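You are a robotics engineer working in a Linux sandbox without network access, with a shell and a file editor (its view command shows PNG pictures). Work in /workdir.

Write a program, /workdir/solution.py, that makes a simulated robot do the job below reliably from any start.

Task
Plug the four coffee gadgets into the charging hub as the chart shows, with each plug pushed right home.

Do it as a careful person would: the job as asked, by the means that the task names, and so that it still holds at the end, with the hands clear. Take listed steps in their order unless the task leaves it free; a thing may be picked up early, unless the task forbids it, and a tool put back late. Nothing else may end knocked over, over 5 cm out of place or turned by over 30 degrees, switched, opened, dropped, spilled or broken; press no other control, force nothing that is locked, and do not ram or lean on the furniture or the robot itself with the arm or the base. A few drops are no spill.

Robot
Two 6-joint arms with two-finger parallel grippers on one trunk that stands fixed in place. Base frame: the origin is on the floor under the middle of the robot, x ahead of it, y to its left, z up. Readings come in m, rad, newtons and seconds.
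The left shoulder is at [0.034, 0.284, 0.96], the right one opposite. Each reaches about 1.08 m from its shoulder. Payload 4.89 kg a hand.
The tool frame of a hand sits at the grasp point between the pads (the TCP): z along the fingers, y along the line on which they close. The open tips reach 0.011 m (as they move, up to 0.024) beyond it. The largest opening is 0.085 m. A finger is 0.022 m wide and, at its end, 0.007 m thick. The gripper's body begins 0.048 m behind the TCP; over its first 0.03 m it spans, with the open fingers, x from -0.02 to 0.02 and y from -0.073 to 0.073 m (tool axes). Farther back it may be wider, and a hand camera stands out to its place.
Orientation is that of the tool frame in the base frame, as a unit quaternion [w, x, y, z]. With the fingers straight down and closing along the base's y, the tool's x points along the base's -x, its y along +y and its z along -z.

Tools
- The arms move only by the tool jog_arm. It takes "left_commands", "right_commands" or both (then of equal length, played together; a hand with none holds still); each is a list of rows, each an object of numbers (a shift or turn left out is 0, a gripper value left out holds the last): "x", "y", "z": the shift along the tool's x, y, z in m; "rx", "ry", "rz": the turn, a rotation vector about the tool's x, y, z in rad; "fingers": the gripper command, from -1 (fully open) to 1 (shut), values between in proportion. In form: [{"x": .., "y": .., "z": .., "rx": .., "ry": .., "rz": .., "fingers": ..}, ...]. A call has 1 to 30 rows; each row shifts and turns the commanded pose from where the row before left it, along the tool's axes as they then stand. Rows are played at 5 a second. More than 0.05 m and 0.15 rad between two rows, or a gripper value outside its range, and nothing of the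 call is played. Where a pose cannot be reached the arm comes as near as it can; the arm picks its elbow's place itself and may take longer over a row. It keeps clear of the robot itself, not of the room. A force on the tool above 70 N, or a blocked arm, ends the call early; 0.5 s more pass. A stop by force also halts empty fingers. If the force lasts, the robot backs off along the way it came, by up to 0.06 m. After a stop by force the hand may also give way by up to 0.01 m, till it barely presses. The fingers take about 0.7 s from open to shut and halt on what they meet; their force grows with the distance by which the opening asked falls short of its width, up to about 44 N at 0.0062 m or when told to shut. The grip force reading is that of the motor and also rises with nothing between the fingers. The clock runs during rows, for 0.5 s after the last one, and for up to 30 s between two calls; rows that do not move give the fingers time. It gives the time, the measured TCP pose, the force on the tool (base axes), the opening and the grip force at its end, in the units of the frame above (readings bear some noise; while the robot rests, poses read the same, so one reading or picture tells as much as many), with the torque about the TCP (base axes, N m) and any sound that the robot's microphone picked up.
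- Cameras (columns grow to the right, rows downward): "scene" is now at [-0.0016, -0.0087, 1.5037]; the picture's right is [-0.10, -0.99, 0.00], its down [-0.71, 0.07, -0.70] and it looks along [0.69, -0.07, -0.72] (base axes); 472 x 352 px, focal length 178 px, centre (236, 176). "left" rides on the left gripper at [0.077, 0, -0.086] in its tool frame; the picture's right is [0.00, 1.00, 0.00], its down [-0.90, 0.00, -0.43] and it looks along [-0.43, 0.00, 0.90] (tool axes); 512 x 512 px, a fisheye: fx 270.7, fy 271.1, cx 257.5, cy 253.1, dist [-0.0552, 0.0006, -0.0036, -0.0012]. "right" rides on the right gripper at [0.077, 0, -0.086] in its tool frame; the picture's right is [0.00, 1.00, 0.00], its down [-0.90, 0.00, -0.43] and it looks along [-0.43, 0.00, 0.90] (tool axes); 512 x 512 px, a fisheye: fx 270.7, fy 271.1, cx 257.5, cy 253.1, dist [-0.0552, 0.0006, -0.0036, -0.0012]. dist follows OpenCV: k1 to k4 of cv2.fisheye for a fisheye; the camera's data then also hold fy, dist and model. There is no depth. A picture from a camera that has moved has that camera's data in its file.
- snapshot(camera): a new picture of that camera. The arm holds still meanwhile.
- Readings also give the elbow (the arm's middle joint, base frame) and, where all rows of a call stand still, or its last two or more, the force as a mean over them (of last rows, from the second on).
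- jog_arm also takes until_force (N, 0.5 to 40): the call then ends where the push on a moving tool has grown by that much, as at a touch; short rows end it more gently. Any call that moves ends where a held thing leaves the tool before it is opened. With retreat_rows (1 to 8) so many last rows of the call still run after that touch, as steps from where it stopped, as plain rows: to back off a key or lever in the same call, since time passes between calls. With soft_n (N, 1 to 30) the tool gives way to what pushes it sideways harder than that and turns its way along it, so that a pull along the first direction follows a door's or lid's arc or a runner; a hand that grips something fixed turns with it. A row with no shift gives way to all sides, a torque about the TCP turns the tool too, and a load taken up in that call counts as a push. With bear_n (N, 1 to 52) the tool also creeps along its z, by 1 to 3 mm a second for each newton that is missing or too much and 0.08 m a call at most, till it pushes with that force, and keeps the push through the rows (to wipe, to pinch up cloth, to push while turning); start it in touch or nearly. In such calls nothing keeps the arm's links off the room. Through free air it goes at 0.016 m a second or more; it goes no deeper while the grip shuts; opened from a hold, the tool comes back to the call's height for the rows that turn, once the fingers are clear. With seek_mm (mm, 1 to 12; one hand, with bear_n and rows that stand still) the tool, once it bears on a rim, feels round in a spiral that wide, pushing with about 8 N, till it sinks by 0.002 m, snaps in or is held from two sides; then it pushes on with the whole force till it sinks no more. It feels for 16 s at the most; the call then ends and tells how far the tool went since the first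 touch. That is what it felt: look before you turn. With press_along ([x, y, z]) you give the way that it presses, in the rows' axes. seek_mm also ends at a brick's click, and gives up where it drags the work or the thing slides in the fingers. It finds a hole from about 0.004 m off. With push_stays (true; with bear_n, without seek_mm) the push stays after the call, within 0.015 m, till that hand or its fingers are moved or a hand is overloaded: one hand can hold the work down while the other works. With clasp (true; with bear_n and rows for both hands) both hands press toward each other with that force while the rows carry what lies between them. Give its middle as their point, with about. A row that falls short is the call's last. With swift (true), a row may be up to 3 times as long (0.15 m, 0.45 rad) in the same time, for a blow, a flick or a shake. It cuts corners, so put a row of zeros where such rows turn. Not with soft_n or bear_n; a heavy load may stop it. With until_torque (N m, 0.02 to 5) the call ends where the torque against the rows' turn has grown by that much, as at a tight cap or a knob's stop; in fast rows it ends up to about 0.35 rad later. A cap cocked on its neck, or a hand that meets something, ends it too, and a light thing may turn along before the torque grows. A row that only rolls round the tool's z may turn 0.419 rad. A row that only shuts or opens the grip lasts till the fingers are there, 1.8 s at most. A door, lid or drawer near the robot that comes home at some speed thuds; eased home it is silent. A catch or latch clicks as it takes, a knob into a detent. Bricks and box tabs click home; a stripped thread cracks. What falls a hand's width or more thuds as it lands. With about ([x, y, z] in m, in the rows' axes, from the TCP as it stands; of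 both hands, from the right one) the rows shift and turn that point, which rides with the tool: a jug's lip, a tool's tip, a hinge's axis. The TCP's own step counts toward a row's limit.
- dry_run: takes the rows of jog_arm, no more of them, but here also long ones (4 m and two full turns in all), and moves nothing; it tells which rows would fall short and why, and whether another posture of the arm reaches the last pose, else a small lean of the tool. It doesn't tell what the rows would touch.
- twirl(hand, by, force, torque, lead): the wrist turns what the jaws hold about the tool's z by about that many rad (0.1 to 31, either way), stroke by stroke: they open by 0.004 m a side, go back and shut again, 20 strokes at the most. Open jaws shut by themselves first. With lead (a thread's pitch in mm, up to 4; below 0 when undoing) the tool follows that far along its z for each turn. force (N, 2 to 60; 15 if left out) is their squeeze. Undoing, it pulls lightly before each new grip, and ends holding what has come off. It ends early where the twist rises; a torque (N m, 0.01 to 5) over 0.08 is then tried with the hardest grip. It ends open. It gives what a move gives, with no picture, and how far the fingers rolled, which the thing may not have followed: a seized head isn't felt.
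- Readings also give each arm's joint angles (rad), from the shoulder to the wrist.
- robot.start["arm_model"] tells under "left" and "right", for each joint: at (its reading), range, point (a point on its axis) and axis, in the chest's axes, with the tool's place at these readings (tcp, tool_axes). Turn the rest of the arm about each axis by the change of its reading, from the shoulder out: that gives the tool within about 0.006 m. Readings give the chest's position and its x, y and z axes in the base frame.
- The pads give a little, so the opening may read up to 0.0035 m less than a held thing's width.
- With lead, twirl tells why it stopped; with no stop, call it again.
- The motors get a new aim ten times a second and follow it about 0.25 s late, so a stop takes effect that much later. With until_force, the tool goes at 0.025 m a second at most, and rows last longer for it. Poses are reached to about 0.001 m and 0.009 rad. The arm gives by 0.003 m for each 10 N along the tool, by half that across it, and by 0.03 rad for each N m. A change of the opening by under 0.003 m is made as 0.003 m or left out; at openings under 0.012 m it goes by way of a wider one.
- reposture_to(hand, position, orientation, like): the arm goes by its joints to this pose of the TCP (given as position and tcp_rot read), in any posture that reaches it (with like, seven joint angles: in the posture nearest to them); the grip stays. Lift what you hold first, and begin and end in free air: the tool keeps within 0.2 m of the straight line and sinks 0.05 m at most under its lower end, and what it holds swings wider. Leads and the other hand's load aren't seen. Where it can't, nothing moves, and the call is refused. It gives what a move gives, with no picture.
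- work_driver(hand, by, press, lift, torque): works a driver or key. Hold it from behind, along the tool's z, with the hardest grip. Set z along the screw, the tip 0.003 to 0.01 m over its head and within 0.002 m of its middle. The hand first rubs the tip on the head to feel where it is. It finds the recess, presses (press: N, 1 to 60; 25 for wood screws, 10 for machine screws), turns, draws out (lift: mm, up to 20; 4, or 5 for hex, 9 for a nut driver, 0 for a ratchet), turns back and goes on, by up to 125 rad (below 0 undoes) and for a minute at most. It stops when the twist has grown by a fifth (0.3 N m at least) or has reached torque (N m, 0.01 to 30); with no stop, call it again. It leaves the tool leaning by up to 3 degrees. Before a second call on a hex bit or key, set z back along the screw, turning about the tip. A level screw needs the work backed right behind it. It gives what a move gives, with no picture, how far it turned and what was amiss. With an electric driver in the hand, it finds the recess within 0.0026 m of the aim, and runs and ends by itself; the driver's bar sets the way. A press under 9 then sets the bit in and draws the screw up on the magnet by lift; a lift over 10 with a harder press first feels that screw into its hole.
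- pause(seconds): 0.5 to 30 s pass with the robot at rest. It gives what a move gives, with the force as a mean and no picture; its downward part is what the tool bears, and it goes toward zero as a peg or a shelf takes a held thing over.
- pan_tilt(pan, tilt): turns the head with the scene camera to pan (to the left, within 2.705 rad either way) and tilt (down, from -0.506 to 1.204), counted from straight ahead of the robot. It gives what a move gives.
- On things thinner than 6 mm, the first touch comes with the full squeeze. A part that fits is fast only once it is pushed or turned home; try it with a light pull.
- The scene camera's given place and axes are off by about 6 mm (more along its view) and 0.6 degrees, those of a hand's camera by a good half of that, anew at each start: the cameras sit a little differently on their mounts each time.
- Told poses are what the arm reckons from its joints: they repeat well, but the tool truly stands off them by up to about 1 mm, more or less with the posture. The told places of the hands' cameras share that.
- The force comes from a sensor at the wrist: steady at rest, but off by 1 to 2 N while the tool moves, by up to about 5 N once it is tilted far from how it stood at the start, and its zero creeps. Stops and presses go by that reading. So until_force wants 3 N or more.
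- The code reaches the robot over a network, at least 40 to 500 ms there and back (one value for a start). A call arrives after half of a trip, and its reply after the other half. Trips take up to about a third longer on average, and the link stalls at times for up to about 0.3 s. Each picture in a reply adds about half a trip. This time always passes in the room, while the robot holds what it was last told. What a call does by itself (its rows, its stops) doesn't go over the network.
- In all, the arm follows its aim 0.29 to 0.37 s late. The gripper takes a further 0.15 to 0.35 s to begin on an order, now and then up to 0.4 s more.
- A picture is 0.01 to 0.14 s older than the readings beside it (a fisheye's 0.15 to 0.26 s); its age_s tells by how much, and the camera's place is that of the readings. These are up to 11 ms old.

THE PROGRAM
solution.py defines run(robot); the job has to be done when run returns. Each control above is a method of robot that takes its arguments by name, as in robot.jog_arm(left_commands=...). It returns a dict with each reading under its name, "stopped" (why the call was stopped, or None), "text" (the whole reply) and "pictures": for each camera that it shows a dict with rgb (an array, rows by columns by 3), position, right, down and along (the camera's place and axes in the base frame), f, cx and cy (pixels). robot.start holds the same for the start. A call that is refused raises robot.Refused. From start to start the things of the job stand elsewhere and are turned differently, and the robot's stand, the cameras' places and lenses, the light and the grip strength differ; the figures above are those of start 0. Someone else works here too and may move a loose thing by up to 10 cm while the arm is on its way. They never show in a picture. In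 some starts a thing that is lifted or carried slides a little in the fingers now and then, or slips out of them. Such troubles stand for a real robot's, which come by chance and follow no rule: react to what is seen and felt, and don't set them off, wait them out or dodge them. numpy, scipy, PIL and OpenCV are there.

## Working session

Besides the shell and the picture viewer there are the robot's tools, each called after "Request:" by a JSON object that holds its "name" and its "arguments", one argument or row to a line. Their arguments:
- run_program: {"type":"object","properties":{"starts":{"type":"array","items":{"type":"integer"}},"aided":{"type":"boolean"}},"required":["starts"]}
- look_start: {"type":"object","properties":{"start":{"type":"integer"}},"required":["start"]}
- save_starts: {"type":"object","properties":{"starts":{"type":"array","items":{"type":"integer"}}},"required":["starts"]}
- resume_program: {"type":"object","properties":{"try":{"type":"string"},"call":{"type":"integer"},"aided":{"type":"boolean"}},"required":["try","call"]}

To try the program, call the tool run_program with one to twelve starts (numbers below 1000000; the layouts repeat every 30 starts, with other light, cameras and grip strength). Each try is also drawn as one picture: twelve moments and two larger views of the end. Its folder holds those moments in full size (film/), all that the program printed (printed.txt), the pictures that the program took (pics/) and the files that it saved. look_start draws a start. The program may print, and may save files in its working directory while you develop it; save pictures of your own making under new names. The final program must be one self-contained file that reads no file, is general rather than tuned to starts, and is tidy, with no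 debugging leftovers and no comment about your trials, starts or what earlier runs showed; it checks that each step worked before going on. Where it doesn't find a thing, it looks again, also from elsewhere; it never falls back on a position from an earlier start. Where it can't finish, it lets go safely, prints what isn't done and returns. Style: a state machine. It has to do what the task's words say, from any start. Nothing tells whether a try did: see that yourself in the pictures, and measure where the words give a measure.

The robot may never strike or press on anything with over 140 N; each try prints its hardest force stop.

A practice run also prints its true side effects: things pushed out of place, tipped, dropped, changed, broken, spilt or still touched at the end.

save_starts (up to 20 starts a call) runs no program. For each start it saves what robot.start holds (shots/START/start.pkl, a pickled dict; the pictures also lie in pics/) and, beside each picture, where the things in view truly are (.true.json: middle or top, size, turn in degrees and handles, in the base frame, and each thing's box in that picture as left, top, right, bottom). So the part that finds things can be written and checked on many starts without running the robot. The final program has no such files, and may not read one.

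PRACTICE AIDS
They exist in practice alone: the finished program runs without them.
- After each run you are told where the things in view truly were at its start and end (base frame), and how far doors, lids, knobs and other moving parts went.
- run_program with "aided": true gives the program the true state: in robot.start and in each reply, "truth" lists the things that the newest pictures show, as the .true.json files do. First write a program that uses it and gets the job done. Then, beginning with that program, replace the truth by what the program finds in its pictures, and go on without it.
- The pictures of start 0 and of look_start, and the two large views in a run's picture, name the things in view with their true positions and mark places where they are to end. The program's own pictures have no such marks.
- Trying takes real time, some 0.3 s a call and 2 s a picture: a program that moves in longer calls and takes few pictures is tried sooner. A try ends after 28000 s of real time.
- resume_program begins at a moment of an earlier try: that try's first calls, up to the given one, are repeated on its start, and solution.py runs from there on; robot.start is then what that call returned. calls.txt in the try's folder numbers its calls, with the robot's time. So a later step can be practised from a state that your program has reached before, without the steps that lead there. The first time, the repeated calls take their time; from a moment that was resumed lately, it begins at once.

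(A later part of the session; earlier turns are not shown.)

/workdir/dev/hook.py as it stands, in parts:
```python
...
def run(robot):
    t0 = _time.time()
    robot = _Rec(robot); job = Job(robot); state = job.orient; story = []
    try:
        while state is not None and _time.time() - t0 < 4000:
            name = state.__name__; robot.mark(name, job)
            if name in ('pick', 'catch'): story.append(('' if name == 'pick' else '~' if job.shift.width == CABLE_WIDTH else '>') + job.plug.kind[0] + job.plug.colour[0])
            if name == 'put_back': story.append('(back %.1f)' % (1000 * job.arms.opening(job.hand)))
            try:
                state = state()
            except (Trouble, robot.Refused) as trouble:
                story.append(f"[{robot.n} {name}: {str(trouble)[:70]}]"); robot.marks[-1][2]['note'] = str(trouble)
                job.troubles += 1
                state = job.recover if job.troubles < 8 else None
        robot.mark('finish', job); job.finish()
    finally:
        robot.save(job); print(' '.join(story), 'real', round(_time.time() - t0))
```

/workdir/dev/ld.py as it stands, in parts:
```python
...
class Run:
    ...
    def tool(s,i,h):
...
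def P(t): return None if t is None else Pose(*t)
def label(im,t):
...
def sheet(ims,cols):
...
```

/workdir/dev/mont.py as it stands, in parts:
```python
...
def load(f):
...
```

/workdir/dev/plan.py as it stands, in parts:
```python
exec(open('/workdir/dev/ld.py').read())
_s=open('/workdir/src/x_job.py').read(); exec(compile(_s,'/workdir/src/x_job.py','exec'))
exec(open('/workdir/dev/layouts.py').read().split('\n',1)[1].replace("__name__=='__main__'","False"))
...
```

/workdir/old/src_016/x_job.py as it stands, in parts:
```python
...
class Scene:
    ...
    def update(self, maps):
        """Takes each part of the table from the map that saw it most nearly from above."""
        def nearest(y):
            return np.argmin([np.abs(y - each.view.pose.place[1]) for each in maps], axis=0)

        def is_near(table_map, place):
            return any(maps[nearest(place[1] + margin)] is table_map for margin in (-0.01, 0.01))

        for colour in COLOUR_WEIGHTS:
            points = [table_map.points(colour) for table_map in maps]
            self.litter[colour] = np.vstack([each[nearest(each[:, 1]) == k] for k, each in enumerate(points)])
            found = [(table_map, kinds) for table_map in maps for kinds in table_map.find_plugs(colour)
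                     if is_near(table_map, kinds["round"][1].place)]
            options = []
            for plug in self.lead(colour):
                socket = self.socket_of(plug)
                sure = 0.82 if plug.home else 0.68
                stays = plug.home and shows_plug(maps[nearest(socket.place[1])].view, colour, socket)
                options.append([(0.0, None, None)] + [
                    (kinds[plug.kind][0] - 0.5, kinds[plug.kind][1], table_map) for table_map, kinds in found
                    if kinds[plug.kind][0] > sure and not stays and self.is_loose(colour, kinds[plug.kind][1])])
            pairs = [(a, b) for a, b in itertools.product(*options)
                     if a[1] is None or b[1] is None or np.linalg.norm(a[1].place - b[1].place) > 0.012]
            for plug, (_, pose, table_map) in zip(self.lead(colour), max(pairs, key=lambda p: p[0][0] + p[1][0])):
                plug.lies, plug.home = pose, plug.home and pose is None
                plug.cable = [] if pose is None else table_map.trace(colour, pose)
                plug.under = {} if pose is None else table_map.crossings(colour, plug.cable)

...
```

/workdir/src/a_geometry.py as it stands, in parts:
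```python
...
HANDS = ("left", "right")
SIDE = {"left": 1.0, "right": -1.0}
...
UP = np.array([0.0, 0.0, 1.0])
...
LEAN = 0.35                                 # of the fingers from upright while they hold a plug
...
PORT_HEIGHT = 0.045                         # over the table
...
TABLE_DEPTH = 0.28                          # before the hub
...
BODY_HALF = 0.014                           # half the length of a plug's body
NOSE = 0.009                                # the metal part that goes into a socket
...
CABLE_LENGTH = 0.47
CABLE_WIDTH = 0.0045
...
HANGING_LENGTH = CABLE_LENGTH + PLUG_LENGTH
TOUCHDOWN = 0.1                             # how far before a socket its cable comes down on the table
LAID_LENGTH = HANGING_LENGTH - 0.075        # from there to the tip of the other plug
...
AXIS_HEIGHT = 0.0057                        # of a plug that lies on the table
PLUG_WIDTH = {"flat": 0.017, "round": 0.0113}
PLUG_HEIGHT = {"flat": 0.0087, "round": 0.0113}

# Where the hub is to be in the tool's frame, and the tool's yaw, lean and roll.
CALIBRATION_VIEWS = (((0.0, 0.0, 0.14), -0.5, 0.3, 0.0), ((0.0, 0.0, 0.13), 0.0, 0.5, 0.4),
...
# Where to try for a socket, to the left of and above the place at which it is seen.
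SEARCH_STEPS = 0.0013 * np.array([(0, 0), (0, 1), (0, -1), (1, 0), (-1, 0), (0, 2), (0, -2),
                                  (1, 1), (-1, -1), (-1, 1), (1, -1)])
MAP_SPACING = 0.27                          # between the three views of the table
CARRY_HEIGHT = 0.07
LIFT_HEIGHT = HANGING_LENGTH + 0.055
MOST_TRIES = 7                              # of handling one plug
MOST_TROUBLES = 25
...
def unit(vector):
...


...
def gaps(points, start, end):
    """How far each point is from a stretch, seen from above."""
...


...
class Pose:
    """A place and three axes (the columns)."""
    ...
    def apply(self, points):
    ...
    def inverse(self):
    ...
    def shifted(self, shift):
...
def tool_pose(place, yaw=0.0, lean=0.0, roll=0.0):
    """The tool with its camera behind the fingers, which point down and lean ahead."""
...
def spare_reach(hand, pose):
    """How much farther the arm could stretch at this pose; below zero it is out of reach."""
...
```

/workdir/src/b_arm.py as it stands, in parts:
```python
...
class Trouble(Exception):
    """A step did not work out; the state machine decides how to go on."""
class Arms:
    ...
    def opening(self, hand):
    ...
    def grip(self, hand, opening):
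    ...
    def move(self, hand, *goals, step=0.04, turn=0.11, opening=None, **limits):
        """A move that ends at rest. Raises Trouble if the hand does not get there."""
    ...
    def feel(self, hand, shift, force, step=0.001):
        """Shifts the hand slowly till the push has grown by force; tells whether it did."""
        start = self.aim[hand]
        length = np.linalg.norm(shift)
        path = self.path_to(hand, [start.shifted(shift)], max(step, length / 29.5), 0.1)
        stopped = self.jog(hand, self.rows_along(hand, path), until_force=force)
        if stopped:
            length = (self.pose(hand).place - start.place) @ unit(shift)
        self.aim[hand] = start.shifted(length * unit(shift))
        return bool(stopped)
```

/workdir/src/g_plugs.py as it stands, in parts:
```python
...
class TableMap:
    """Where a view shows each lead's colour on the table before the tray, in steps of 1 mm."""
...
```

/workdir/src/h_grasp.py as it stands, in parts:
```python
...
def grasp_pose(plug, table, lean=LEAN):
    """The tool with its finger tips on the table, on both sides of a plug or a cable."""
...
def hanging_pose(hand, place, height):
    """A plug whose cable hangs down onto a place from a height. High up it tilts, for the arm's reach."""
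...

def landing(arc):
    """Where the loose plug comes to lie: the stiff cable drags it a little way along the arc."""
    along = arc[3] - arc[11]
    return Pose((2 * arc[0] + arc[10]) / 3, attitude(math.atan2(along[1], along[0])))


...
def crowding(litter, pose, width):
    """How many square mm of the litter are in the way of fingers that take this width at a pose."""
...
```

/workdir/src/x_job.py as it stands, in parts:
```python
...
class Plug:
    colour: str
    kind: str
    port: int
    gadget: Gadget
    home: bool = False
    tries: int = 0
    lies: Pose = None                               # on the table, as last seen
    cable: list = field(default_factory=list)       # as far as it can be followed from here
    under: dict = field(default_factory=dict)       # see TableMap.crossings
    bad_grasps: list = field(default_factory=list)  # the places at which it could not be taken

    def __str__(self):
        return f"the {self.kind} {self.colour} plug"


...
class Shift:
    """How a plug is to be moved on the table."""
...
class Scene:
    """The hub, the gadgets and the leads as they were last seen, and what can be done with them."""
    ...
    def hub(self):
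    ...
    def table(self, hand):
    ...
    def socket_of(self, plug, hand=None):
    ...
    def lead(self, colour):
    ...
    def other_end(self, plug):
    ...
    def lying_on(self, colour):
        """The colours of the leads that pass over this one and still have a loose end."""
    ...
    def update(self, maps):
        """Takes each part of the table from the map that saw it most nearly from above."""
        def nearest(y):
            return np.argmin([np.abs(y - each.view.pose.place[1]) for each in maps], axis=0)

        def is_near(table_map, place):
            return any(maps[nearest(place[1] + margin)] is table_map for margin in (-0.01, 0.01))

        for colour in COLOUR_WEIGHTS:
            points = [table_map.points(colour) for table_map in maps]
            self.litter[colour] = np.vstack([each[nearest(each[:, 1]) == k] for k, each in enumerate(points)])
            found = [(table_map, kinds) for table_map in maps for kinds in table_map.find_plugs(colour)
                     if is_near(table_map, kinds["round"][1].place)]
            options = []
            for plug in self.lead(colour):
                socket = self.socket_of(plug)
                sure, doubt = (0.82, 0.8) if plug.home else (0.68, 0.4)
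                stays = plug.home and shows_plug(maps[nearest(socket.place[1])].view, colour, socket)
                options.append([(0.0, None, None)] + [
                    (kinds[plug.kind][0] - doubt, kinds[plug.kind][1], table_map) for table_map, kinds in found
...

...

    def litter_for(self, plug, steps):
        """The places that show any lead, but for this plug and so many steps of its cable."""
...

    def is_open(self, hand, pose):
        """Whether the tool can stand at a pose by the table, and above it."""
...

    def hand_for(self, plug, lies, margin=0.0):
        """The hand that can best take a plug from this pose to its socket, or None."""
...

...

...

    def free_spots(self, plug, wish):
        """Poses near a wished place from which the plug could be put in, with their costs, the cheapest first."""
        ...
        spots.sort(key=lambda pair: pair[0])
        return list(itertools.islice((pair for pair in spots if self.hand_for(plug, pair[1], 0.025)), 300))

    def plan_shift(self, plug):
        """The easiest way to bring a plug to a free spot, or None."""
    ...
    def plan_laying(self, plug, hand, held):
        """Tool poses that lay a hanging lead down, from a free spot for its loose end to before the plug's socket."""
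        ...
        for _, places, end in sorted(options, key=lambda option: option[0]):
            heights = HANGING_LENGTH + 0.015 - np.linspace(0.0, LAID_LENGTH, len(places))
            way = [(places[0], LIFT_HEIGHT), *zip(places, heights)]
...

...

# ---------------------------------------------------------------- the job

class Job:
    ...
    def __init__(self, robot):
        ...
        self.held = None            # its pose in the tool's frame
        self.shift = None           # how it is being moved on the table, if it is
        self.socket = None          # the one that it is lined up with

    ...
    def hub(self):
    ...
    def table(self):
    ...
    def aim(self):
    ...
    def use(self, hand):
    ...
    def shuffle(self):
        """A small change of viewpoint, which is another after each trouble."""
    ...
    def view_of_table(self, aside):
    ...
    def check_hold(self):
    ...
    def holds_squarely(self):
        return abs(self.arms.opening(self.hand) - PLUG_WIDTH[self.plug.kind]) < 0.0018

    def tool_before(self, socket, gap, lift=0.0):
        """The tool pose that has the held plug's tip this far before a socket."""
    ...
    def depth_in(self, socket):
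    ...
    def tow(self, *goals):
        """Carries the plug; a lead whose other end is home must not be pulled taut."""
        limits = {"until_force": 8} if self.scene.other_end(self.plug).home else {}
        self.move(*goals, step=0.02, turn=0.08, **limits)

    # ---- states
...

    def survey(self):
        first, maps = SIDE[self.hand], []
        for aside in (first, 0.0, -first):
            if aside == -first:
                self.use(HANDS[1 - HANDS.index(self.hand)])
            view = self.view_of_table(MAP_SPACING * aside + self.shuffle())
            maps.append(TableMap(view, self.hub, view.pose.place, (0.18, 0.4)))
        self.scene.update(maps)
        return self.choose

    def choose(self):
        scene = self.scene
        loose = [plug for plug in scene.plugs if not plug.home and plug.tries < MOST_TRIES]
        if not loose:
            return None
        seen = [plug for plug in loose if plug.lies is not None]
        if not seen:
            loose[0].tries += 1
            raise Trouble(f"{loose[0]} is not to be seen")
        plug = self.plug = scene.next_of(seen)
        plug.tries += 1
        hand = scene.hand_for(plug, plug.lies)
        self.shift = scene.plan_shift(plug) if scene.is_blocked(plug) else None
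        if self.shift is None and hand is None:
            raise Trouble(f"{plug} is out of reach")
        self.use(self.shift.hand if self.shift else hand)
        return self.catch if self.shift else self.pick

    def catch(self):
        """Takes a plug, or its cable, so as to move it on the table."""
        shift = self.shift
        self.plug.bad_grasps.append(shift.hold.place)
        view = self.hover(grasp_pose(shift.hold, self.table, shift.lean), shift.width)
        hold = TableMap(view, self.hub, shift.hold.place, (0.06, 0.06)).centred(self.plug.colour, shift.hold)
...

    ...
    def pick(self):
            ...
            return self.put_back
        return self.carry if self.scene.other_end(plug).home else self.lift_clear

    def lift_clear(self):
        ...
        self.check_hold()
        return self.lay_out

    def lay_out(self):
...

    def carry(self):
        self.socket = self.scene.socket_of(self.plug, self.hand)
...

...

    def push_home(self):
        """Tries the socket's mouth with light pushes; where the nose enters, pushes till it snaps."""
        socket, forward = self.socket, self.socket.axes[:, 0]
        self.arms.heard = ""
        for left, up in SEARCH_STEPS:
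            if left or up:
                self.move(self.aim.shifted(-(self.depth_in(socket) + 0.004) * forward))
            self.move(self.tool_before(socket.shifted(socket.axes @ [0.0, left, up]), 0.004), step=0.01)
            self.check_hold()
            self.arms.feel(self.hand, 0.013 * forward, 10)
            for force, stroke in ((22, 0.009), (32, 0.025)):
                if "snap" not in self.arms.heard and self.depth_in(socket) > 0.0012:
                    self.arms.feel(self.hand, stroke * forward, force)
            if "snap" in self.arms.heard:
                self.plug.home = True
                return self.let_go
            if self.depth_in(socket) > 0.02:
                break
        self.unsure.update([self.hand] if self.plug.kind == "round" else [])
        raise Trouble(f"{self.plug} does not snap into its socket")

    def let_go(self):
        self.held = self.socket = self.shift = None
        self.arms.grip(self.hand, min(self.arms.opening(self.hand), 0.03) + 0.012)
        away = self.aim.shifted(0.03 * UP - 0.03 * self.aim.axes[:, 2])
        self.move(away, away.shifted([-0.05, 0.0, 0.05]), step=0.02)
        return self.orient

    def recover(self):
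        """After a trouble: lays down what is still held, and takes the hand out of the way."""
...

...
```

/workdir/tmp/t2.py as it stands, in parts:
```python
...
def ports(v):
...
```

View /workdir/tmp/m.png

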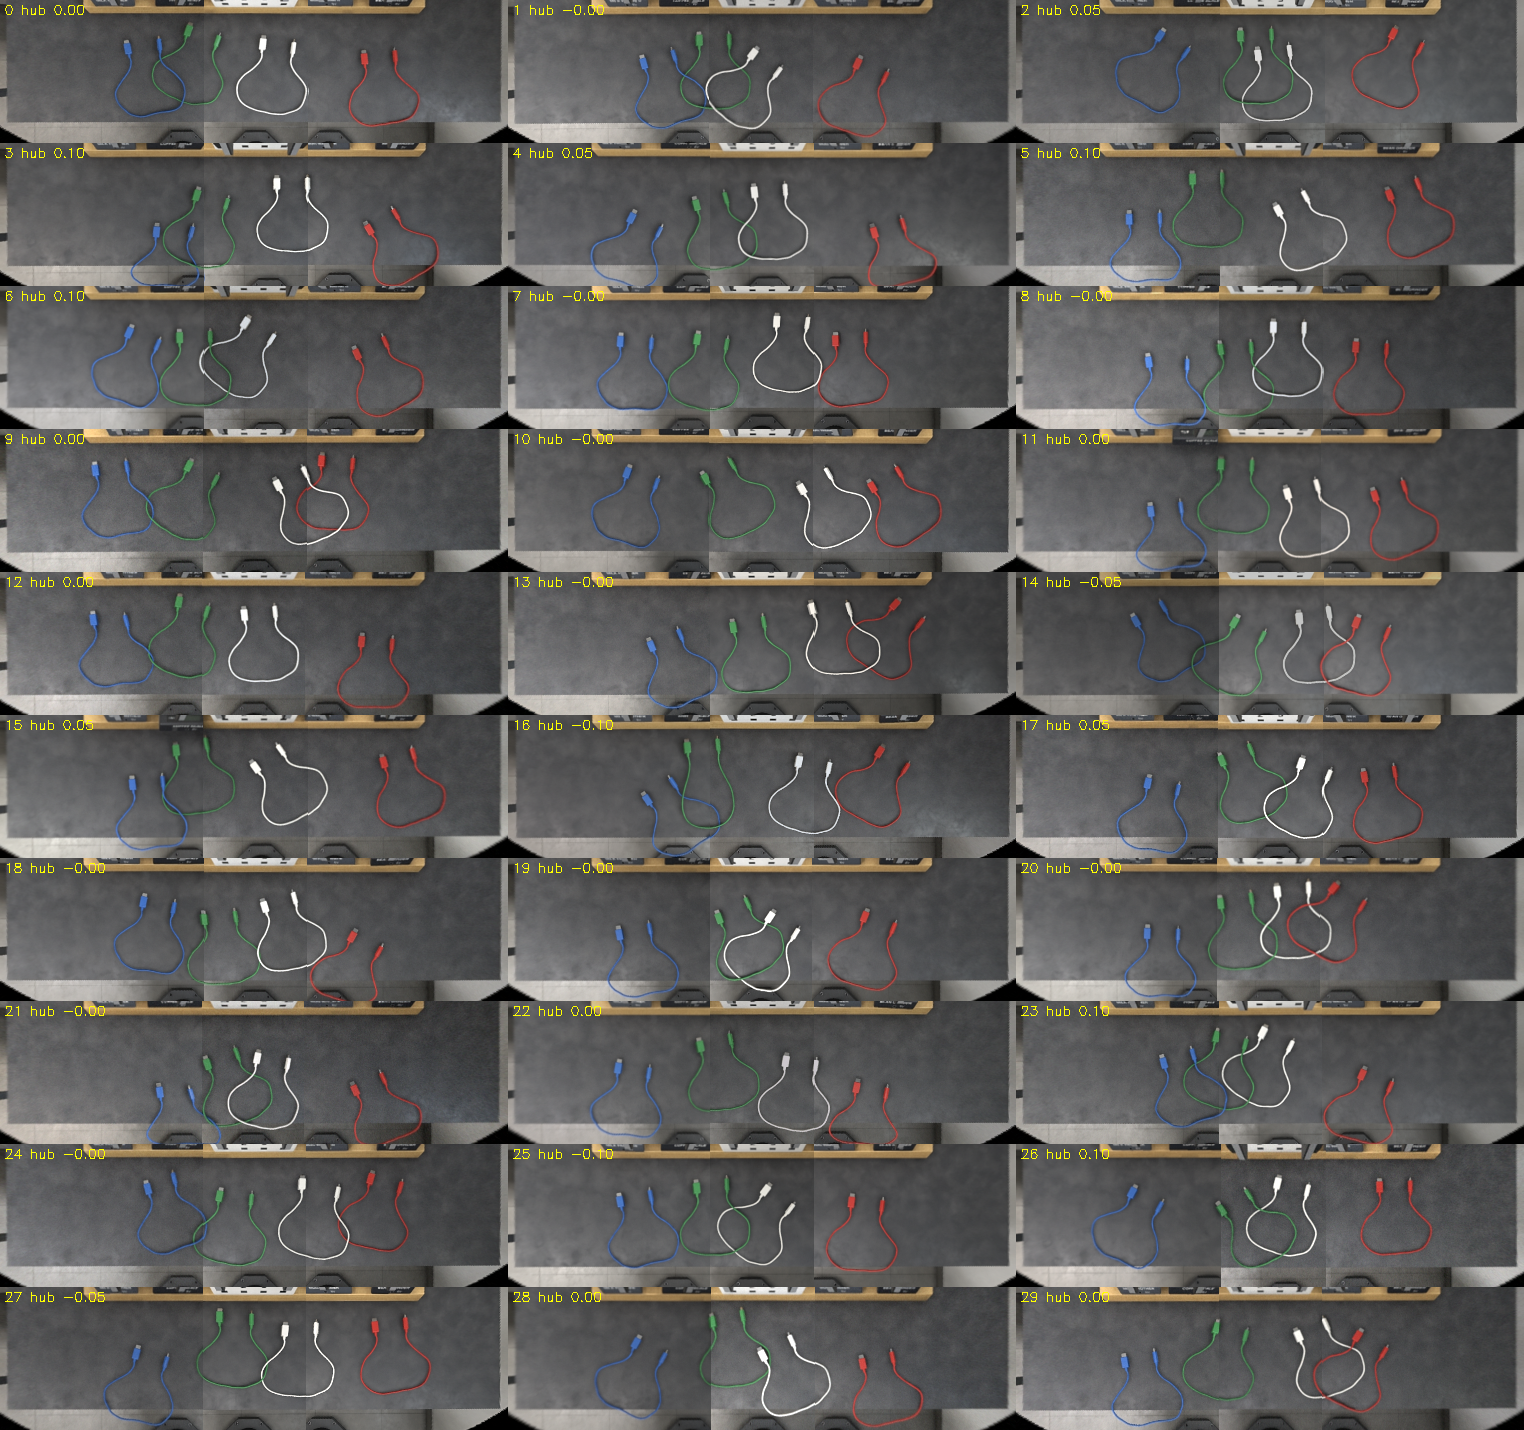

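```bash
cd /workdir && cat > dev/rail.py <<'EOF'
exec(open('/workdir/dev/ld.py').read())
import os
for run in sorted(os.path.basename(r) for p in sys.argv[1:] for r in glob.glob(f'/workdir/runs/{p}*')):
    R=Run(run); m=[s for s in R.spans if s[2]=='survey'][0][3]; H=R.hub['left']
    G=sorted([H.inverse()@P(g) for g in m['gadgets']],key=lambda g:-g.place[1])
    print(run,' '.join(f'{1000*g.place[0]:.0f},{1000*g.place[1]:.0f},{g.heading:.2f}' for g in G))
EOF
python dev/rail.py 014_start45 015 017 018; python - <<'EOF'
exec(open('/workdir/dev/ld.py').read())
for run in ['018_start71','014_start45']:
    R=Run(run); H=R.hub['left']
    a,b=[s for s in R.spans if s[2]=='find_gadgets' and s[3]['hand']=='left'][0][:2]
    for i in range(a,b):
        n,kw,r=R.log[i]
        if kw.get('until_force'): print(run,i+1,kw['until_force'],1000*H.inverse().apply(R.tool(i,'left').apply([-0.011,0,0.021])),r['left_ft_force'],(r['stopped'] or '')[:40])
EOF
```

```text
014_start45 1,326,0.01 -19,185,0.01 2,-179,0.01 1,-354,0.03
015_start35 1,347,0.00 0,199,-0.00 3,-191,-0.00 2,-327,-0.01
015_start47 3,345,0.00 2,213,0.00 -2,-198,-0.00 -2,-332,0.02
015_start48 0,341,-0.01 1,199,-0.00 2,-204,-0.00 -1,-351,0.05
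015_start50 -0,351,0.00 -0,205,0.00 1,-198,0.00 1,-329,0.02
015_start51 1,351,0.01 1,212,-0.00 0,-195,-0.01 -0,-351,0.00
015_start52 -0,333,0.00 0,200,0.00 3,-199,0.00 1,-334,-0.05
015_start54 1,358,-0.01 1,209,-0.00 1,-188,0.01 1,-360,0.01
015_start55 -0,350,-0.02 0,200,0.01 2,-185,0.00 2,-334,0.01
015_start56 2,352,0.00 1,200,0.00 -2,-186,0.01 -3,-349,0.01
015_start57 2,346,0.00 1,200,0.01 1,-194,-0.00 0,-346,-0.01
015_start58 -0,354,-0.01 1,197,0.00 2,-201,-0.01 3,-342,-0.00
015_start59 1,329,-0.01 1,200,0.01 2,-181,0.01 2,-348,0.01
017_start0 2,352,0.00 1,193,0.00 1,-199,0.00 0,-343,0.01
017_start18 2,342,0.00 1,199,0.00 -1,-204,-0.00 -2,-345,0.04
017_start20 -0,351,-0.00 0,205,0.01 2,-197,-0.01 2,-328,-0.01
017_start21 2,351,-0.00 0,212,0.01 1,-198,0.00 1,-348,0.00
017_start24 2,358,0.01 2,202,0.00 -1,-188,0.01 -2,-361,0.00
017_start9 3,320,0.01 2,176,0.01 -0,-198,0.01 -0,-358,0.02
018_start61 3,341,0.00 1,204,0.02 -1,-214,-0.02 -2,-350,0.01
018_start63 2,350,0.00 1,214,0.00 0,-190,-0.00 1,-356,-0.00
018_start64 0,357,-0.00 1,200,-0.01 -0,-200,-0.00 -1,-332,0.01
018_start65 2,347,0.00 1,199,-0.00 2,-189,0.01 -8,-324,0.02
018_start66 1,346,-0.01 1,206,-0.00 1,-216,-0.01 2,-356,-0.00
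018_start68 2,351,0.00 1,210,0.01 1,-182,0.02 -5,-352,-0.01
018_start71 0,344,-0.00 -20,191,0.01 2,-186,-0.02 1,-347,0.02
018_start72 3,331,0.00 2,180,0.00 1,-198,-0.01 1,-349,-0.00
018_start73 2,347,0.00 1,182,0.01 2,-200,-0.00 2,-344,0.02
018_start79 1,351,0.00 0,191,-0.00 2,-198,-0.00 2,-347,-0.00
018_start83 1,345,-0.00 1,198,0.00 2,-188,0.00 0,-331,0.00
018_start87 2,345,-0.00 1,200,-0.00 1,-196,0.01 1,-347,0.02
018_start71 27 20 [  1.44 342.05   2.94] [-2.5, 0.6, 2.9] stopped in row 19 (left hand): the force
018_start71 30 20 [-18.96 189.1    2.55] [-2.3, 1.5, 0.9] stopped in row 17 (left hand): the force
018_start71 31 40 [-18.97 188.47   2.91] [-7.1, 2.8, 3.7] stopped in row 9 (left hand): the force 
018_start71 32 25 [-19.17 187.67   1.76] [-0.8, 0.4, 1.2] stopped in row 1 (left hand): the held t
018_start71 34 20 [-19.03 187.51   1.98] [-1.3, 1.9, 1.3] stopped in row 17 (left hand): the force
014_start45 27 20 [  2.88 328.46   2.62] [-3.7, -0.4, 2.1] stopped in row 15 (left hand): the force
014_start45 30 20 [-18.23 183.06   2.87] [-3.7, -0.2, 1.9] stopped in row 16 (left hand): the force
014_start45 31 25 [-17.92 182.19   3.49] [-20.2, -0.1, -1.1] 
014_start45 32 20 [-18.12 181.96   3.8 ] [-4.7, 0.0, 1.7] stopped in row 5 (left hand): the force 
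```

```bash
cd /workdir && cp -r src old/src_018 && python - <<'EOF'
def sub(p,old,new):
    s=open(p).read(); assert s.count(old)==1,(p,old,s.count(old)); open(p,'w').write(s.replace(old,new))
def between(p,a,b,new):
    s=open(p).read(); i=s.index(a); j=s.index(b,i); open(p,'w').write(s[:i]+new+s[j:])
A,B,H,X='src/a_geometry.py','src/b_arm.py','src/h_grasp.py','src/x_job.py'
sub(A,'''PLUG_HEIGHT = {"flat": 0.0087, "round": 0.0113}
''','''PLUG_HEIGHT = {"flat": 0.0087, "round": 0.0113}
SQUARE_HOLD = {"flat": (0.0155, 0.0178), "round": (0.0095, 0.0135)}  # the fingers' opening on a plug
''')
sub(A,'''SEARCH_STEPS = 0.0013 * np.array([(0, 0), (0, 1), (0, -1), (1, 0), (-1, 0), (0, 2), (0, -2),
                                  (1, 1), (-1, -1), (-1, 1), (1, -1)])
''','''SEARCH_STEPS = 0.0013 * np.array([(0, 0), (0, 1), (0, -1), (1, 0), (-1, 0), (0, 2), (0, -2),
                                  (1, 1), (-1, -1), (-1, 1), (1, -1), (0, 0)])
# Where each hand sets down a lead that is in the way: its flat plug's place from the hub's ports.
SIDINGS = {"left": np.array([-0.06, 0.555, AXIS_HEIGHT - PORT_HEIGHT]),
           "right": np.array([-0.06, -0.475, AXIS_HEIGHT - PORT_HEIGHT])}
''')
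sub(B,'''        self.aim[hand] = start.shifted(length * unit(shift))
        return bool(stopped)''','''        self.aim[hand] = start.shifted(length * unit(shift))
        rest = shift - length * unit(shift)
        if stopped and "left the tool" in stopped and np.linalg.norm(rest) > step:
            return self.feel(hand, rest, force, step)
        return bool(stopped)''')
sub(H,'''def landing(arc):''','''def coil(spot):
    """Places from a lead's loose end round to behind a spot, the way that the lead curls by itself."""
    turns = np.linspace(-0.2, -4.6, 23)
    return spot.apply(np.column_stack([0.095 * np.cos(turns) - 0.085, 0.1 * np.sin(turns) - 0.045,
                                       np.full_like(turns, -AXIS_HEIGHT)]))


def laying_poses(hand, places, held):
    """Tool poses that lower a hanging lead onto places, from its loose end on."""
    heights = HANGING_LENGTH + 0.015 - np.linspace(0.0, LAID_LENGTH, len(places))
    return [hanging_pose(hand, place, height) @ held.inverse()
            for place, height in [(places[0], LIFT_HEIGHT), *zip(places, heights)]]


def landing(arc):''')
sub(X,'''    home: bool = False
''','''    home: bool = False
    was_home: bool = False
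''')
sub(X,'''                sure, doubt = (0.82, 0.8) if plug.home else (0.68, 0.4)
''','''                sure = 0.82 if plug.home else 0.68
                doubt = 0.8 if plug.home and plug.kind == "round" else 0.4
''')
between(X,'    def litter_for(','    def is_open(','''    def litter_for(self, plug, steps, gone=()):
        """The places that show a lead, but for this plug, so many steps of its cable and the leads that are gone."""
        own = self.litter[plug.colour]
        body, nose = plug.lies.apply(np.outer([-BODY_HALF, BODY_HALF, BODY_HALF, BODY_HALF + NOSE], [1, 0, 0])).reshape(2, 2, 3)
        own = own[gaps(own, *body) > PLUG_WIDTH[plug.kind] / 2 + 0.004]
        for pose in plug.cable[:steps]:
            own = own[gaps(own, pose.place, pose.place) > CABLE_WIDTH + 0.002]
        return np.vstack([own] + [points[gaps(points, *nose) > 0.007] for colour, points in self.litter.items()
                                  if colour != plug.colour and colour not in gone])

''')
between(X,'    def hand_for(','    def free_spots(','''    def hands_for(self, plug, lies, margin=0.0):
        """The hands that can take a plug from this pose to its socket, the best one first."""
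        def spare(hand):
            socket = self.socket_of(plug, hand)
            at_socket = tool_pose(socket.apply([-0.025, 0.0, 0.02]), socket.heading, LEAN)
            return min(spare_reach(hand, at_socket), spare_reach(hand, grasp_pose(lies, self.table(hand))) - margin)

        hands = [hand for hand in (HANDS if plug.kind == "flat" else [plug.gadget.hand])
                 if spare(hand) > 0.01 and self.is_open(hand, grasp_pose(lies, self.table(hand)))]
        return sorted(hands, key=lambda hand: -min(spare(hand), 0.03) - 0.001 * (hand == plug.gadget.hand))

    def hindrance(self, plug, steps, hold, width, gone=()):
        """What speaks against taking a plug, or its cable so many steps behind it."""
        cost = crowding(self.litter_for(plug, steps + 7, gone), hold, width)
        for colour in {other.colour for other in self.plugs if other.home} - {plug.colour}:
            points = self.litter[colour]
            in_the_air = points[self.hub.inverse().apply(points)[:, 0] > -1.3 * TOUCHDOWN]
            cost += np.interp(gaps(in_the_air, hold.place, hold.place).min(initial=1.0), (0.015, 0.04), (150, 0))
        return cost + 200 * sum(np.linalg.norm(place - hold.place) < 0.012 for place in plug.bad_grasps)

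''')
sub(X,'if self.hand_for(plug, pair[1], 0.025)), 300))','if self.hands_for(plug, pair[1], 0.025)), 300))')
between(X,'''            heights = HANGING_LENGTH + 0.015''','''# ---------------------------------------------------------------- the job''','''            poses = laying_poses(hand, places, held)
            if min(spare_reach(hand, pose) for pose in poses) > 0.015 and self.hands_for(loose, end, 0.03):
                return poses
        raise Trouble(f"there is no room for the {plug.colour} lead")

    def siding(self, hand):
        return self.hubs[hand] @ Pose(SIDINGS[hand], np.eye(3))

    def is_blocked(self, plug, gone=()):
        return (not self.hands_for(plug, plug.lies)
                or self.hindrance(plug, 0, plug.lies, PLUG_WIDTH[plug.kind], gone) > 30)

    def bight(self, colour):
        """The part of the table that a plugged-in lead spans: its right and left edge and its depth, from the hub."""
        right, left = sorted(self.hub.inverse().apply(self.socket_of(end).place)[1] for end in self.lead(colour))
        return right - 0.03, left + 0.03, BODY_HALF + 0.4 * math.sqrt(max(CABLE_LENGTH ** 2 - (left - right) ** 2, 0.0))

    def covering(self, colours, right, left, depth):
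        """How badly a lead that spans this part of the table would lie over the loose ones of these colours."""
        def inside(poses):
            forward, aside, _ = self.hub.inverse().apply([pose.place for pose in poses]).T
            return np.min([aside - right, left - aside, forward + depth], axis=0).max()

        return sum(np.interp(inside([plug.lies]), (-0.035, 0.0), (0.0, 6.0 if plug.kind == "flat" else 2.5))
                   + np.interp(inside([plug.lies] + plug.cable), (0.0, 0.1), (0.0, 1.0))
                   for plug in self.plugs if plug.colour in colours and plug.lies is not None)

    def best_order(self, plugs, gone=(), sidings=HANDS):
        """The cheapest order for the leads of these loose plugs: its cost, and its steps.

        A step is a plug and the hand that is to set its lead aside, or None if it is to be put in.
        A lead is best begun at its flat plug, which could roll over if it were left to dangle.
        """
        best = (math.inf if plugs else 0.0, [])
        for plug in plugs:
            rest = [other for other in plugs if other.colour != plug.colour]
            waiting, blocked = {other.colour for other in rest}, self.is_blocked(plug, gone)
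            if plug.kind == "round" and (blocked or any(self.other_end(plug) is other and not self.is_blocked(other, gone) for other in plugs)):
                if self.other_end(plug) in plugs:
                    continue
            effort = 3.0 * blocked + 2.0 * (plug.kind == "round") + 0.7 * len(self.lying_on(plug.colour) & waiting)
            right, left, depth = self.bight(plug.colour)
            ways = {None: self.covering(waiting, right, left, depth) + 0.3 * len(waiting) * (left - right)}
            for hand in set(sidings) & set(self.hands_for(plug, plug.lies)) if plug.kind == "flat" else ():
                ways[hand] = (1.0 + plug.tries + 1.5 * (hand != plug.gadget.hand)
                              + 0.5 * self.covering(waiting, SIDINGS[hand][1] - 0.13, SIDINGS[hand][1] + 0.05, TABLE_DEPTH))
            for hand, cost in ways.items():
                later, steps = self.best_order(rest, (*gone, plug.colour), set(sidings) - {hand})
                if effort + cost + later < best[0]:
                    best = (effort + cost + later, [(plug, hand)] + steps)
        return best


''')
EOF
cat > dev/order.py <<'EOF'
exec(open('/workdir/dev/plan.py').read())
for lay in map(int,sys.argv[1:]):
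    S=Scene(); S.hubs,S.gadgets,S.plugs,S.litter,im=pickle.load(open(f'/workdir/tmp/lay{lay}.pkl','rb')); t0=time.time()
    cost,steps=S.best_order([q for q in S.plugs if q.lies is not None])
    print(lay,'%.1f'%cost,' '.join(f"{p.kind[0]}{p.colour[0]}{'>'+h[0] if h else ''}" for p,h in steps),round(time.time()-t0,1))
EOF
python dev/order.py $(seq 0 29)
```

```text
0 1.9 fw>l fr fg fb 1.0
1 2.0 fw>l fr fg fb 1.7
2 2.1 fg>r fw>l fb fr 1.3
3 1.2 fw>l fr fg fb 1.4
4 1.4 fw>l fr fg fb 1.6
5 1.2 fw>l fr fg fb 1.0
6 2.0 fw>l fr fg fb 1.2
7 1.3 fw>l fr fg fb 1.7
8 1.9 fw>l fr fg fb 2.1
9 3.4 fw>r fr fg fb 1.3
10 1.6 fg>r fb fw fr 1.2
11 1.3 fw>l fr fg fb 1.7
12 3.4 fw>r fr fg fb 1.2
13 1.9 fg>r fb fw fr 1.5
14 1.9 fg>r fb fw fr 1.1
15 1.9 fw>l fr fg fb 1.0
16 1.2 fg>r fb fw fr 1.4
17 2.1 fw>l fg>r fr fb 1.5
18 1.2 fw>l fr fg fb 1.6
19 2.8 fg>r fw>l fb fr 1.9
20 2.1 fr>r fw>l fg fb 1.6
21 2.4 fw>l fr fg fb 1.9
22 1.2 fg>r fb fw fr 1.6
23 2.6 fw>l fr fg fb 1.3
24 1.9 fg>r fb fw fr 1.3
25 1.9 fw>l fr fg fb 1.7
26 2.1 fb>l fg>r fw fr 1.7
27 2.4 fg>r fb fw fr 1.9
28 2.8 fb>l fg>r fw fr 2.2
29 1.9 fw>l fr fg fb 1.8
```

```bash
cd /workdir && cat > dev/ed.py <<'EOF'
def sub(p,old,new):
    s=open(p).read(); assert s.count(old)==1,(p,old,s.count(old)); open(p,'w').write(s.replace(old,new))
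def between(p,a,b,new):
    s=open(p).read(); assert s.count(a)==1,(a,s.count(a)); i=s.index(a); j=s.index(b,i); open(p,'w').write(s[:i]+new+s[j:])
A,B,C,G,H,X=('/workdir/src/'+f for f in('a_geometry.py','b_arm.py','c_view.py','g_plugs.py','h_grasp.py','x_job.py'))
EOF
python - <<'EOF'
exec(open('/workdir/dev/ed.py').read())
between(X,'    def best_order(','# ---------------------------------------------------------------- the job','''    def best_order(self, plugs, gone=(), sidings=HANDS):
        """The cheapest order in which to begin at these plugs, one of each loose lead: its cost and its steps.

        A step is a plug and the hand that is to set its lead aside, or None if it is to be put in.
        """
        best = (math.inf if plugs else 0.0, [])
        for plug in plugs:
            rest = [other for other in plugs if other is not plug]
            waiting = {other.colour for other in rest}
            effort = (3.0 * self.is_blocked(plug, gone) + 2.0 * (plug.kind == "round")
                      + 0.7 * len(self.lying_on(plug.colour) & waiting))
            right, left, depth = self.bight(plug.colour)
            ways = {None: self.covering(waiting, right, left, depth) + 0.3 * len(waiting) * (left - right)}
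            for hand in self.hands_for(plug, plug.lies):
                if hand in sidings and plug.kind == "flat" and not self.other_end(plug).was_home:
                    aside = SIDINGS[hand][1]
                    ways[hand] = (1.0 + plug.tries + 1.5 * (hand != plug.gadget.hand)
                                  + 0.5 * self.covering(waiting, aside - 0.13, aside + 0.05, TABLE_DEPTH))
            for hand, cost in ways.items():
                later, steps = self.best_order(rest, (*gone, plug.colour), set(sidings) - {hand})
                if effort + cost + later < best[0]:
                    best = (effort + cost + later, [(plug, hand)] + steps)
        return best

    def next_step(self, plugs):
        """A lead that is half in is finished first. Others are begun at the flat plug, lest that roll over."""
        for plug in plugs:
            if self.other_end(plug).home:
                return plug, None
        return self.best_order([plug for plug in plugs if plug.kind == "flat" or self.other_end(plug) not in plugs])[1][0]


''')
sub(X,'''        self.shift = None           # how it is being moved on the table, if it is
''','''        self.to_siding = False      # whether its lead is to be set aside
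        self.shift = None           # how it is being moved on the table, if it is
''')
between(X,'    def survey(self):','    def catch(self):','''    def survey(self):
        maps = []
        for hand in sorted(HANDS, key=lambda hand: hand != self.hand):
            self.use(hand)
            for aside in MAP_VIEWS:
                view = self.view_of_table(aside * SIDE[hand] + self.shuffle())
                maps.append(TableMap(view, self.hub, view.pose.place, (0.18, 0.36)))
        self.scene.update(maps)
        return self.choose

    def choose(self):
        scene = self.scene
        loose = [plug for plug in scene.plugs if not plug.home and plug.tries < MOST_TRIES]
        if not loose:
            return None
        seen = [plug for plug in loose if plug.lies is not None]
        if not seen:
            loose[0].tries += 1
            raise Trouble(f"{loose[0]} is not to be seen")
        plug, siding = scene.next_step(seen)
        plug.tries += 1
        self.plug, self.to_siding = plug, siding is not None
        self.shift = scene.plan_shift(plug) if scene.is_blocked(plug) else None
        if self.shift is not None:
            self.use(self.shift.hand)
            return self.catch
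        hands = scene.hands_for(plug, plug.lies)
        if not hands:
            raise Trouble(f"{plug} is out of reach")
        self.use(siding or hands[0])
        return self.pick

''')
sub(A,'MAP_SPACING = 0.27                          # between the three views of the table\n','MAP_VIEWS = (0.14, 0.42)                    # how far beside the hub each hand looks down on the table\n')
sub(X,'''        return abs(self.arms.opening(self.hand) - PLUG_WIDTH[self.plug.kind]) < 0.0018
''','''        least, most = SQUARE_HOLD[self.plug.kind]
        return least < self.arms.opening(self.hand) < most
''')
sub(X,'''        limits = {"until_force": 8} if self.scene.other_end(self.plug).home else {}
        self.move(*goals, step=0.02, turn=0.08, **limits)
''','''        limits = {"until_force": 8} if self.scene.other_end(self.plug).was_home else {}
        self.move(*goals, step=0.02, turn=0.08, **limits)

    def lower_lead(self, top, *way):
        """Takes a hanging lead to the first pose, lets it come to rest, and goes on through the others."""
        self.move(top, step=0.012)
        self.arms.rest(2.0)
        self.move(*way, step=0.02)

    def press(self, stroke, force):
        """Pushes the plug toward its socket unless it has snapped in already; tells whether it has by now."""
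        if "snap" not in self.arms.heard:
            self.arms.feel(self.hand, stroke * self.socket.axes[:, 0], force)
        return "snap" in self.arms.heard
''')
sub(X,'return self.carry if self.scene.other_end(plug).home else self.lift_clear','return self.carry if self.scene.other_end(plug).was_home else self.lift_clear')
between(X,'''        return self.lay_out
''','    def carry(self):','''        return self.set_aside if self.to_siding else self.lay_out

    def set_aside(self):
        """Coils a lead down at the table's end, where the others will not come to lie over it."""
        spot = self.scene.siding(self.hand)
        self.lower_lead(*laying_poses(self.hand, coil(spot), self.held))
        self.shift = Shift(self.hand, None, PLUG_WIDTH[self.plug.kind], LEAN, self.held, spot)
        return self.lay_down

    def lay_out(self):
        """Lays a lead down so that its loose end is free, and brings the held plug before its socket."""
        socket = self.scene.socket_of(self.plug, self.hand)
        self.lower_lead(*self.scene.plan_laying(self.plug, self.hand, self.held), self.tool_before(socket, 0.09, 0.015))
        self.socket = socket
        return self.line_up

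''')
between(X,'    def push_home(self):','    def recover(self):','''    def push_home(self):
        """Tries the socket's mouth with light pushes; where the nose enters, pushes till it snaps."""
        socket, face = self.socket, math.inf
        self.arms.heard = ""
        for left, up in SEARCH_STEPS:
            back = self.aim.shifted(-max(self.depth_in(socket) + 0.004, 0.0) * socket.axes[:, 0])
            self.move(back, self.tool_before(socket.shifted(socket.axes @ [0.0, left, up]), 0.004), step=0.01)
            self.check_hold()
            self.press(0.013, 10)
            face = min(face, self.depth_in(socket))
            if self.press(0.013, 22) or self.depth_in(socket) > face + 0.002:
                self.press(0.025, 32)
                break
        if "snap" not in self.arms.heard:
            self.unsure.update([self.hand] if self.plug.kind == "round" else [])
            raise Trouble(f"{self.plug} does not snap into its socket")
        self.plug.home = self.plug.was_home = True
        return self.let_go

    def let_go(self):
        """Opens wider than any plug, so that nothing stays caught between the fingers, and draws back."""
        self.held = self.socket = self.shift = None
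        self.arms.grip(self.hand, np.clip(self.arms.opening(self.hand) + 0.012, 0.028, 0.042))
        away = self.aim.shifted(0.03 * UP - 0.03 * self.aim.axes[:, 2])
        self.move(away, away.shifted([-0.05, 0.0, 0.05]), step=0.02)
        return self.orient

''')
sub('/workdir/dev/hook.py',"""job.plug.kind[0] + job.plug.colour[0])""","""job.plug.kind[0] + job.plug.colour[0] + ('^' + job.hand[0] if name == 'pick' and job.to_siding else ''))""")
EOF
cat > dev/order.py <<'EOF'
exec(open('/workdir/dev/plan.py').read())
COL={'white':(255,255,255),'red':(255,80,80),'green':(60,255,60),'blue':(80,160,255)}
def dense(pts): return np.vstack([np.linspace(a,b,12) for a,b in zip(pts,pts[1:])])
ims=[]
for lay in map(int,sys.argv[1:]):
    S=Scene(); S.hubs,S.gadgets,S.plugs,S.litter,im=pickle.load(open(f'/workdir/tmp/lay{lay}.pkl','rb')); hy=S.hub.place[1]
    im=np.ascontiguousarray(im*0.6); px=lambda p:(int(round((hy+0.66-p[1])/0.0026)),int(round((0.90-p[0])/0.0026)))
    out=[]; t0=time.time(); k=0
    while any(q.lies is not None for q in S.plugs):
        p,side=S.next_step([q for q in S.plugs if q.lies is not None]); e=int(S.is_blocked(p)); h=side or S.hands_for(p,p.lies)[0]; k+=1; p.tries+=1
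        out.append(f"{p.colour[0]}{'^' if side else ''}{'!'*e}{h[0]}")
        held=grasp_pose(p.lies,S.table(h)).inverse()@p.lies; o=S.other_end(p)
        for q in S.plugs: q.under.pop(p.colour,None)
        if side:
            spot=S.siding(h); pts=coil(spot); poses=laying_poses(h,pts,held)
            if min(spare_reach(h,q) for q in poses)<0.015: out.append('REACH')
            p.lies=spot; o.lies=spot.shifted([0,-0.08,0]); p.cable=[Pose(a,np.eye(3)) for a in pts]; o.cable=[]; p.under={}; o.under={}; S.litter[p.colour]=dense(pts[3:])
        else:
            poses=S.plan_laying(p,h,held); pts=[(q@held).apply([-0.023,0,0]) for q in poses]
            a,b=(S.socket_of(q).place for q in S.lead(p.colour)); r,l,sag=S.bight(p.colour); T=np.linspace(0,math.pi,200)[:,None]
            bight=(a+b)/2+np.sign(np.cos(T))*abs(np.cos(T))**.5*(a-b)/2*1.15-np.sin(T)**.7*sag*S.hub.axes[:,0]; S.litter[p.colour]=np.vstack([bight,bight+0.002])
            for q in S.lead(p.colour): q.home=q.was_home=True; q.lies=None; q.cable=[]; q.under={}
        for a,b in zip(pts,pts[1:]): cv2.line(im,px(a),px(b),COL[p.colour],1)
        cv2.putText(im,str(k),px(pts[0]),0,.45,COL[p.colour],1)
    print(lay,out,round(time.time()-t0,1)); ims.append(label(im,f"{lay} "+' '.join(out)))
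sheet(ims,3)
EOF
python dev/order.py $(seq 0 29)
```

```text
0 ['w^l', 'rr', 'gl', 'bl', 'wl'] 1.6
1 ['w^l', 'rr', 'gr', 'bl', 'wl'] 2.0
2 ['g^r', 'w^l', 'bl', 'rr', 'gr', 'wl'] 2.1
3 ['w^l', 'rr', 'gl', 'bl', 'wl'] 1.5
4 ['w^l', 'rr', 'gr', 'bl', 'wl'] 2.1
5 ['w^l', 'rr', 'gl', 'bl', 'wl'] 1.4
6 ['w^l', 'rr', 'gl', 'bl', 'wl'] 1.5
7 ['w^l', 'rr', 'gr', 'bl', 'wl'] 1.9
8 ['w^l', 'rr', 'gr', 'bl', 'wl'] 2.4
9 ['w^r', 'rr', 'gl', 'bl', 'wr'] 1.4
10 ['g^r', 'bl', 'wl', 'rr', 'gr'] 1.6
11 ['w^l', 'rr', 'gr', 'bl', 'wl'] 1.9
12 ['w^r', 'rr', 'gl', 'bl', 'wr'] 1.6
13 ['g^r', 'bl', 'wl', 'rr', 'gr'] 1.9
14 ['g^r', 'bl', 'wl', 'rr', 'gr'] 1.7
15 ['w^l', 'rr', 'gl', 'bl', 'wl'] 1.3
16 ['g^r', 'bl', 'wl', 'rr', 'gr'] 1.9
17 ['w^l', 'g^r', 'rr', 'bl', 'gr', 'wl'] 2.3
18 ['w^l', 'rr', 'gr', 'bl', 'wl'] 1.9
19 ['g^r', 'w^l', 'bl', 'rr', 'gr', 'wl'] 2.4
20 ['r^r', 'w^l', 'gr', 'rr', 'bl', 'wl'] 2.4
21 ['w^l', 'rr', 'gr', 'bl', 'wl'] 2.3
22 ['g^r', 'bl', 'wl', 'rr', 'gr'] 2.0
23 ['w^l', 'rr', 'gl', 'bl', 'wl'] 1.5
24 ['g^r', 'bl', 'wl', 'rr', 'gr'] 1.7
25 ['w^l', 'rr', 'gr', 'bl', 'wl'] 2.0
26 ['b^l', 'g^r', 'wl', 'rr', 'bl', 'gr'] 2.7
27 ['g^r', 'bl', 'wl', 'rr', 'gr'] 1.9
28 ['b^l', 'g^r', 'wl', 'bl', 'rr', 'gr'] 2.8
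29 ['w^l', 'rr', 'gr', 'bl', 'wl'] 2.0
```

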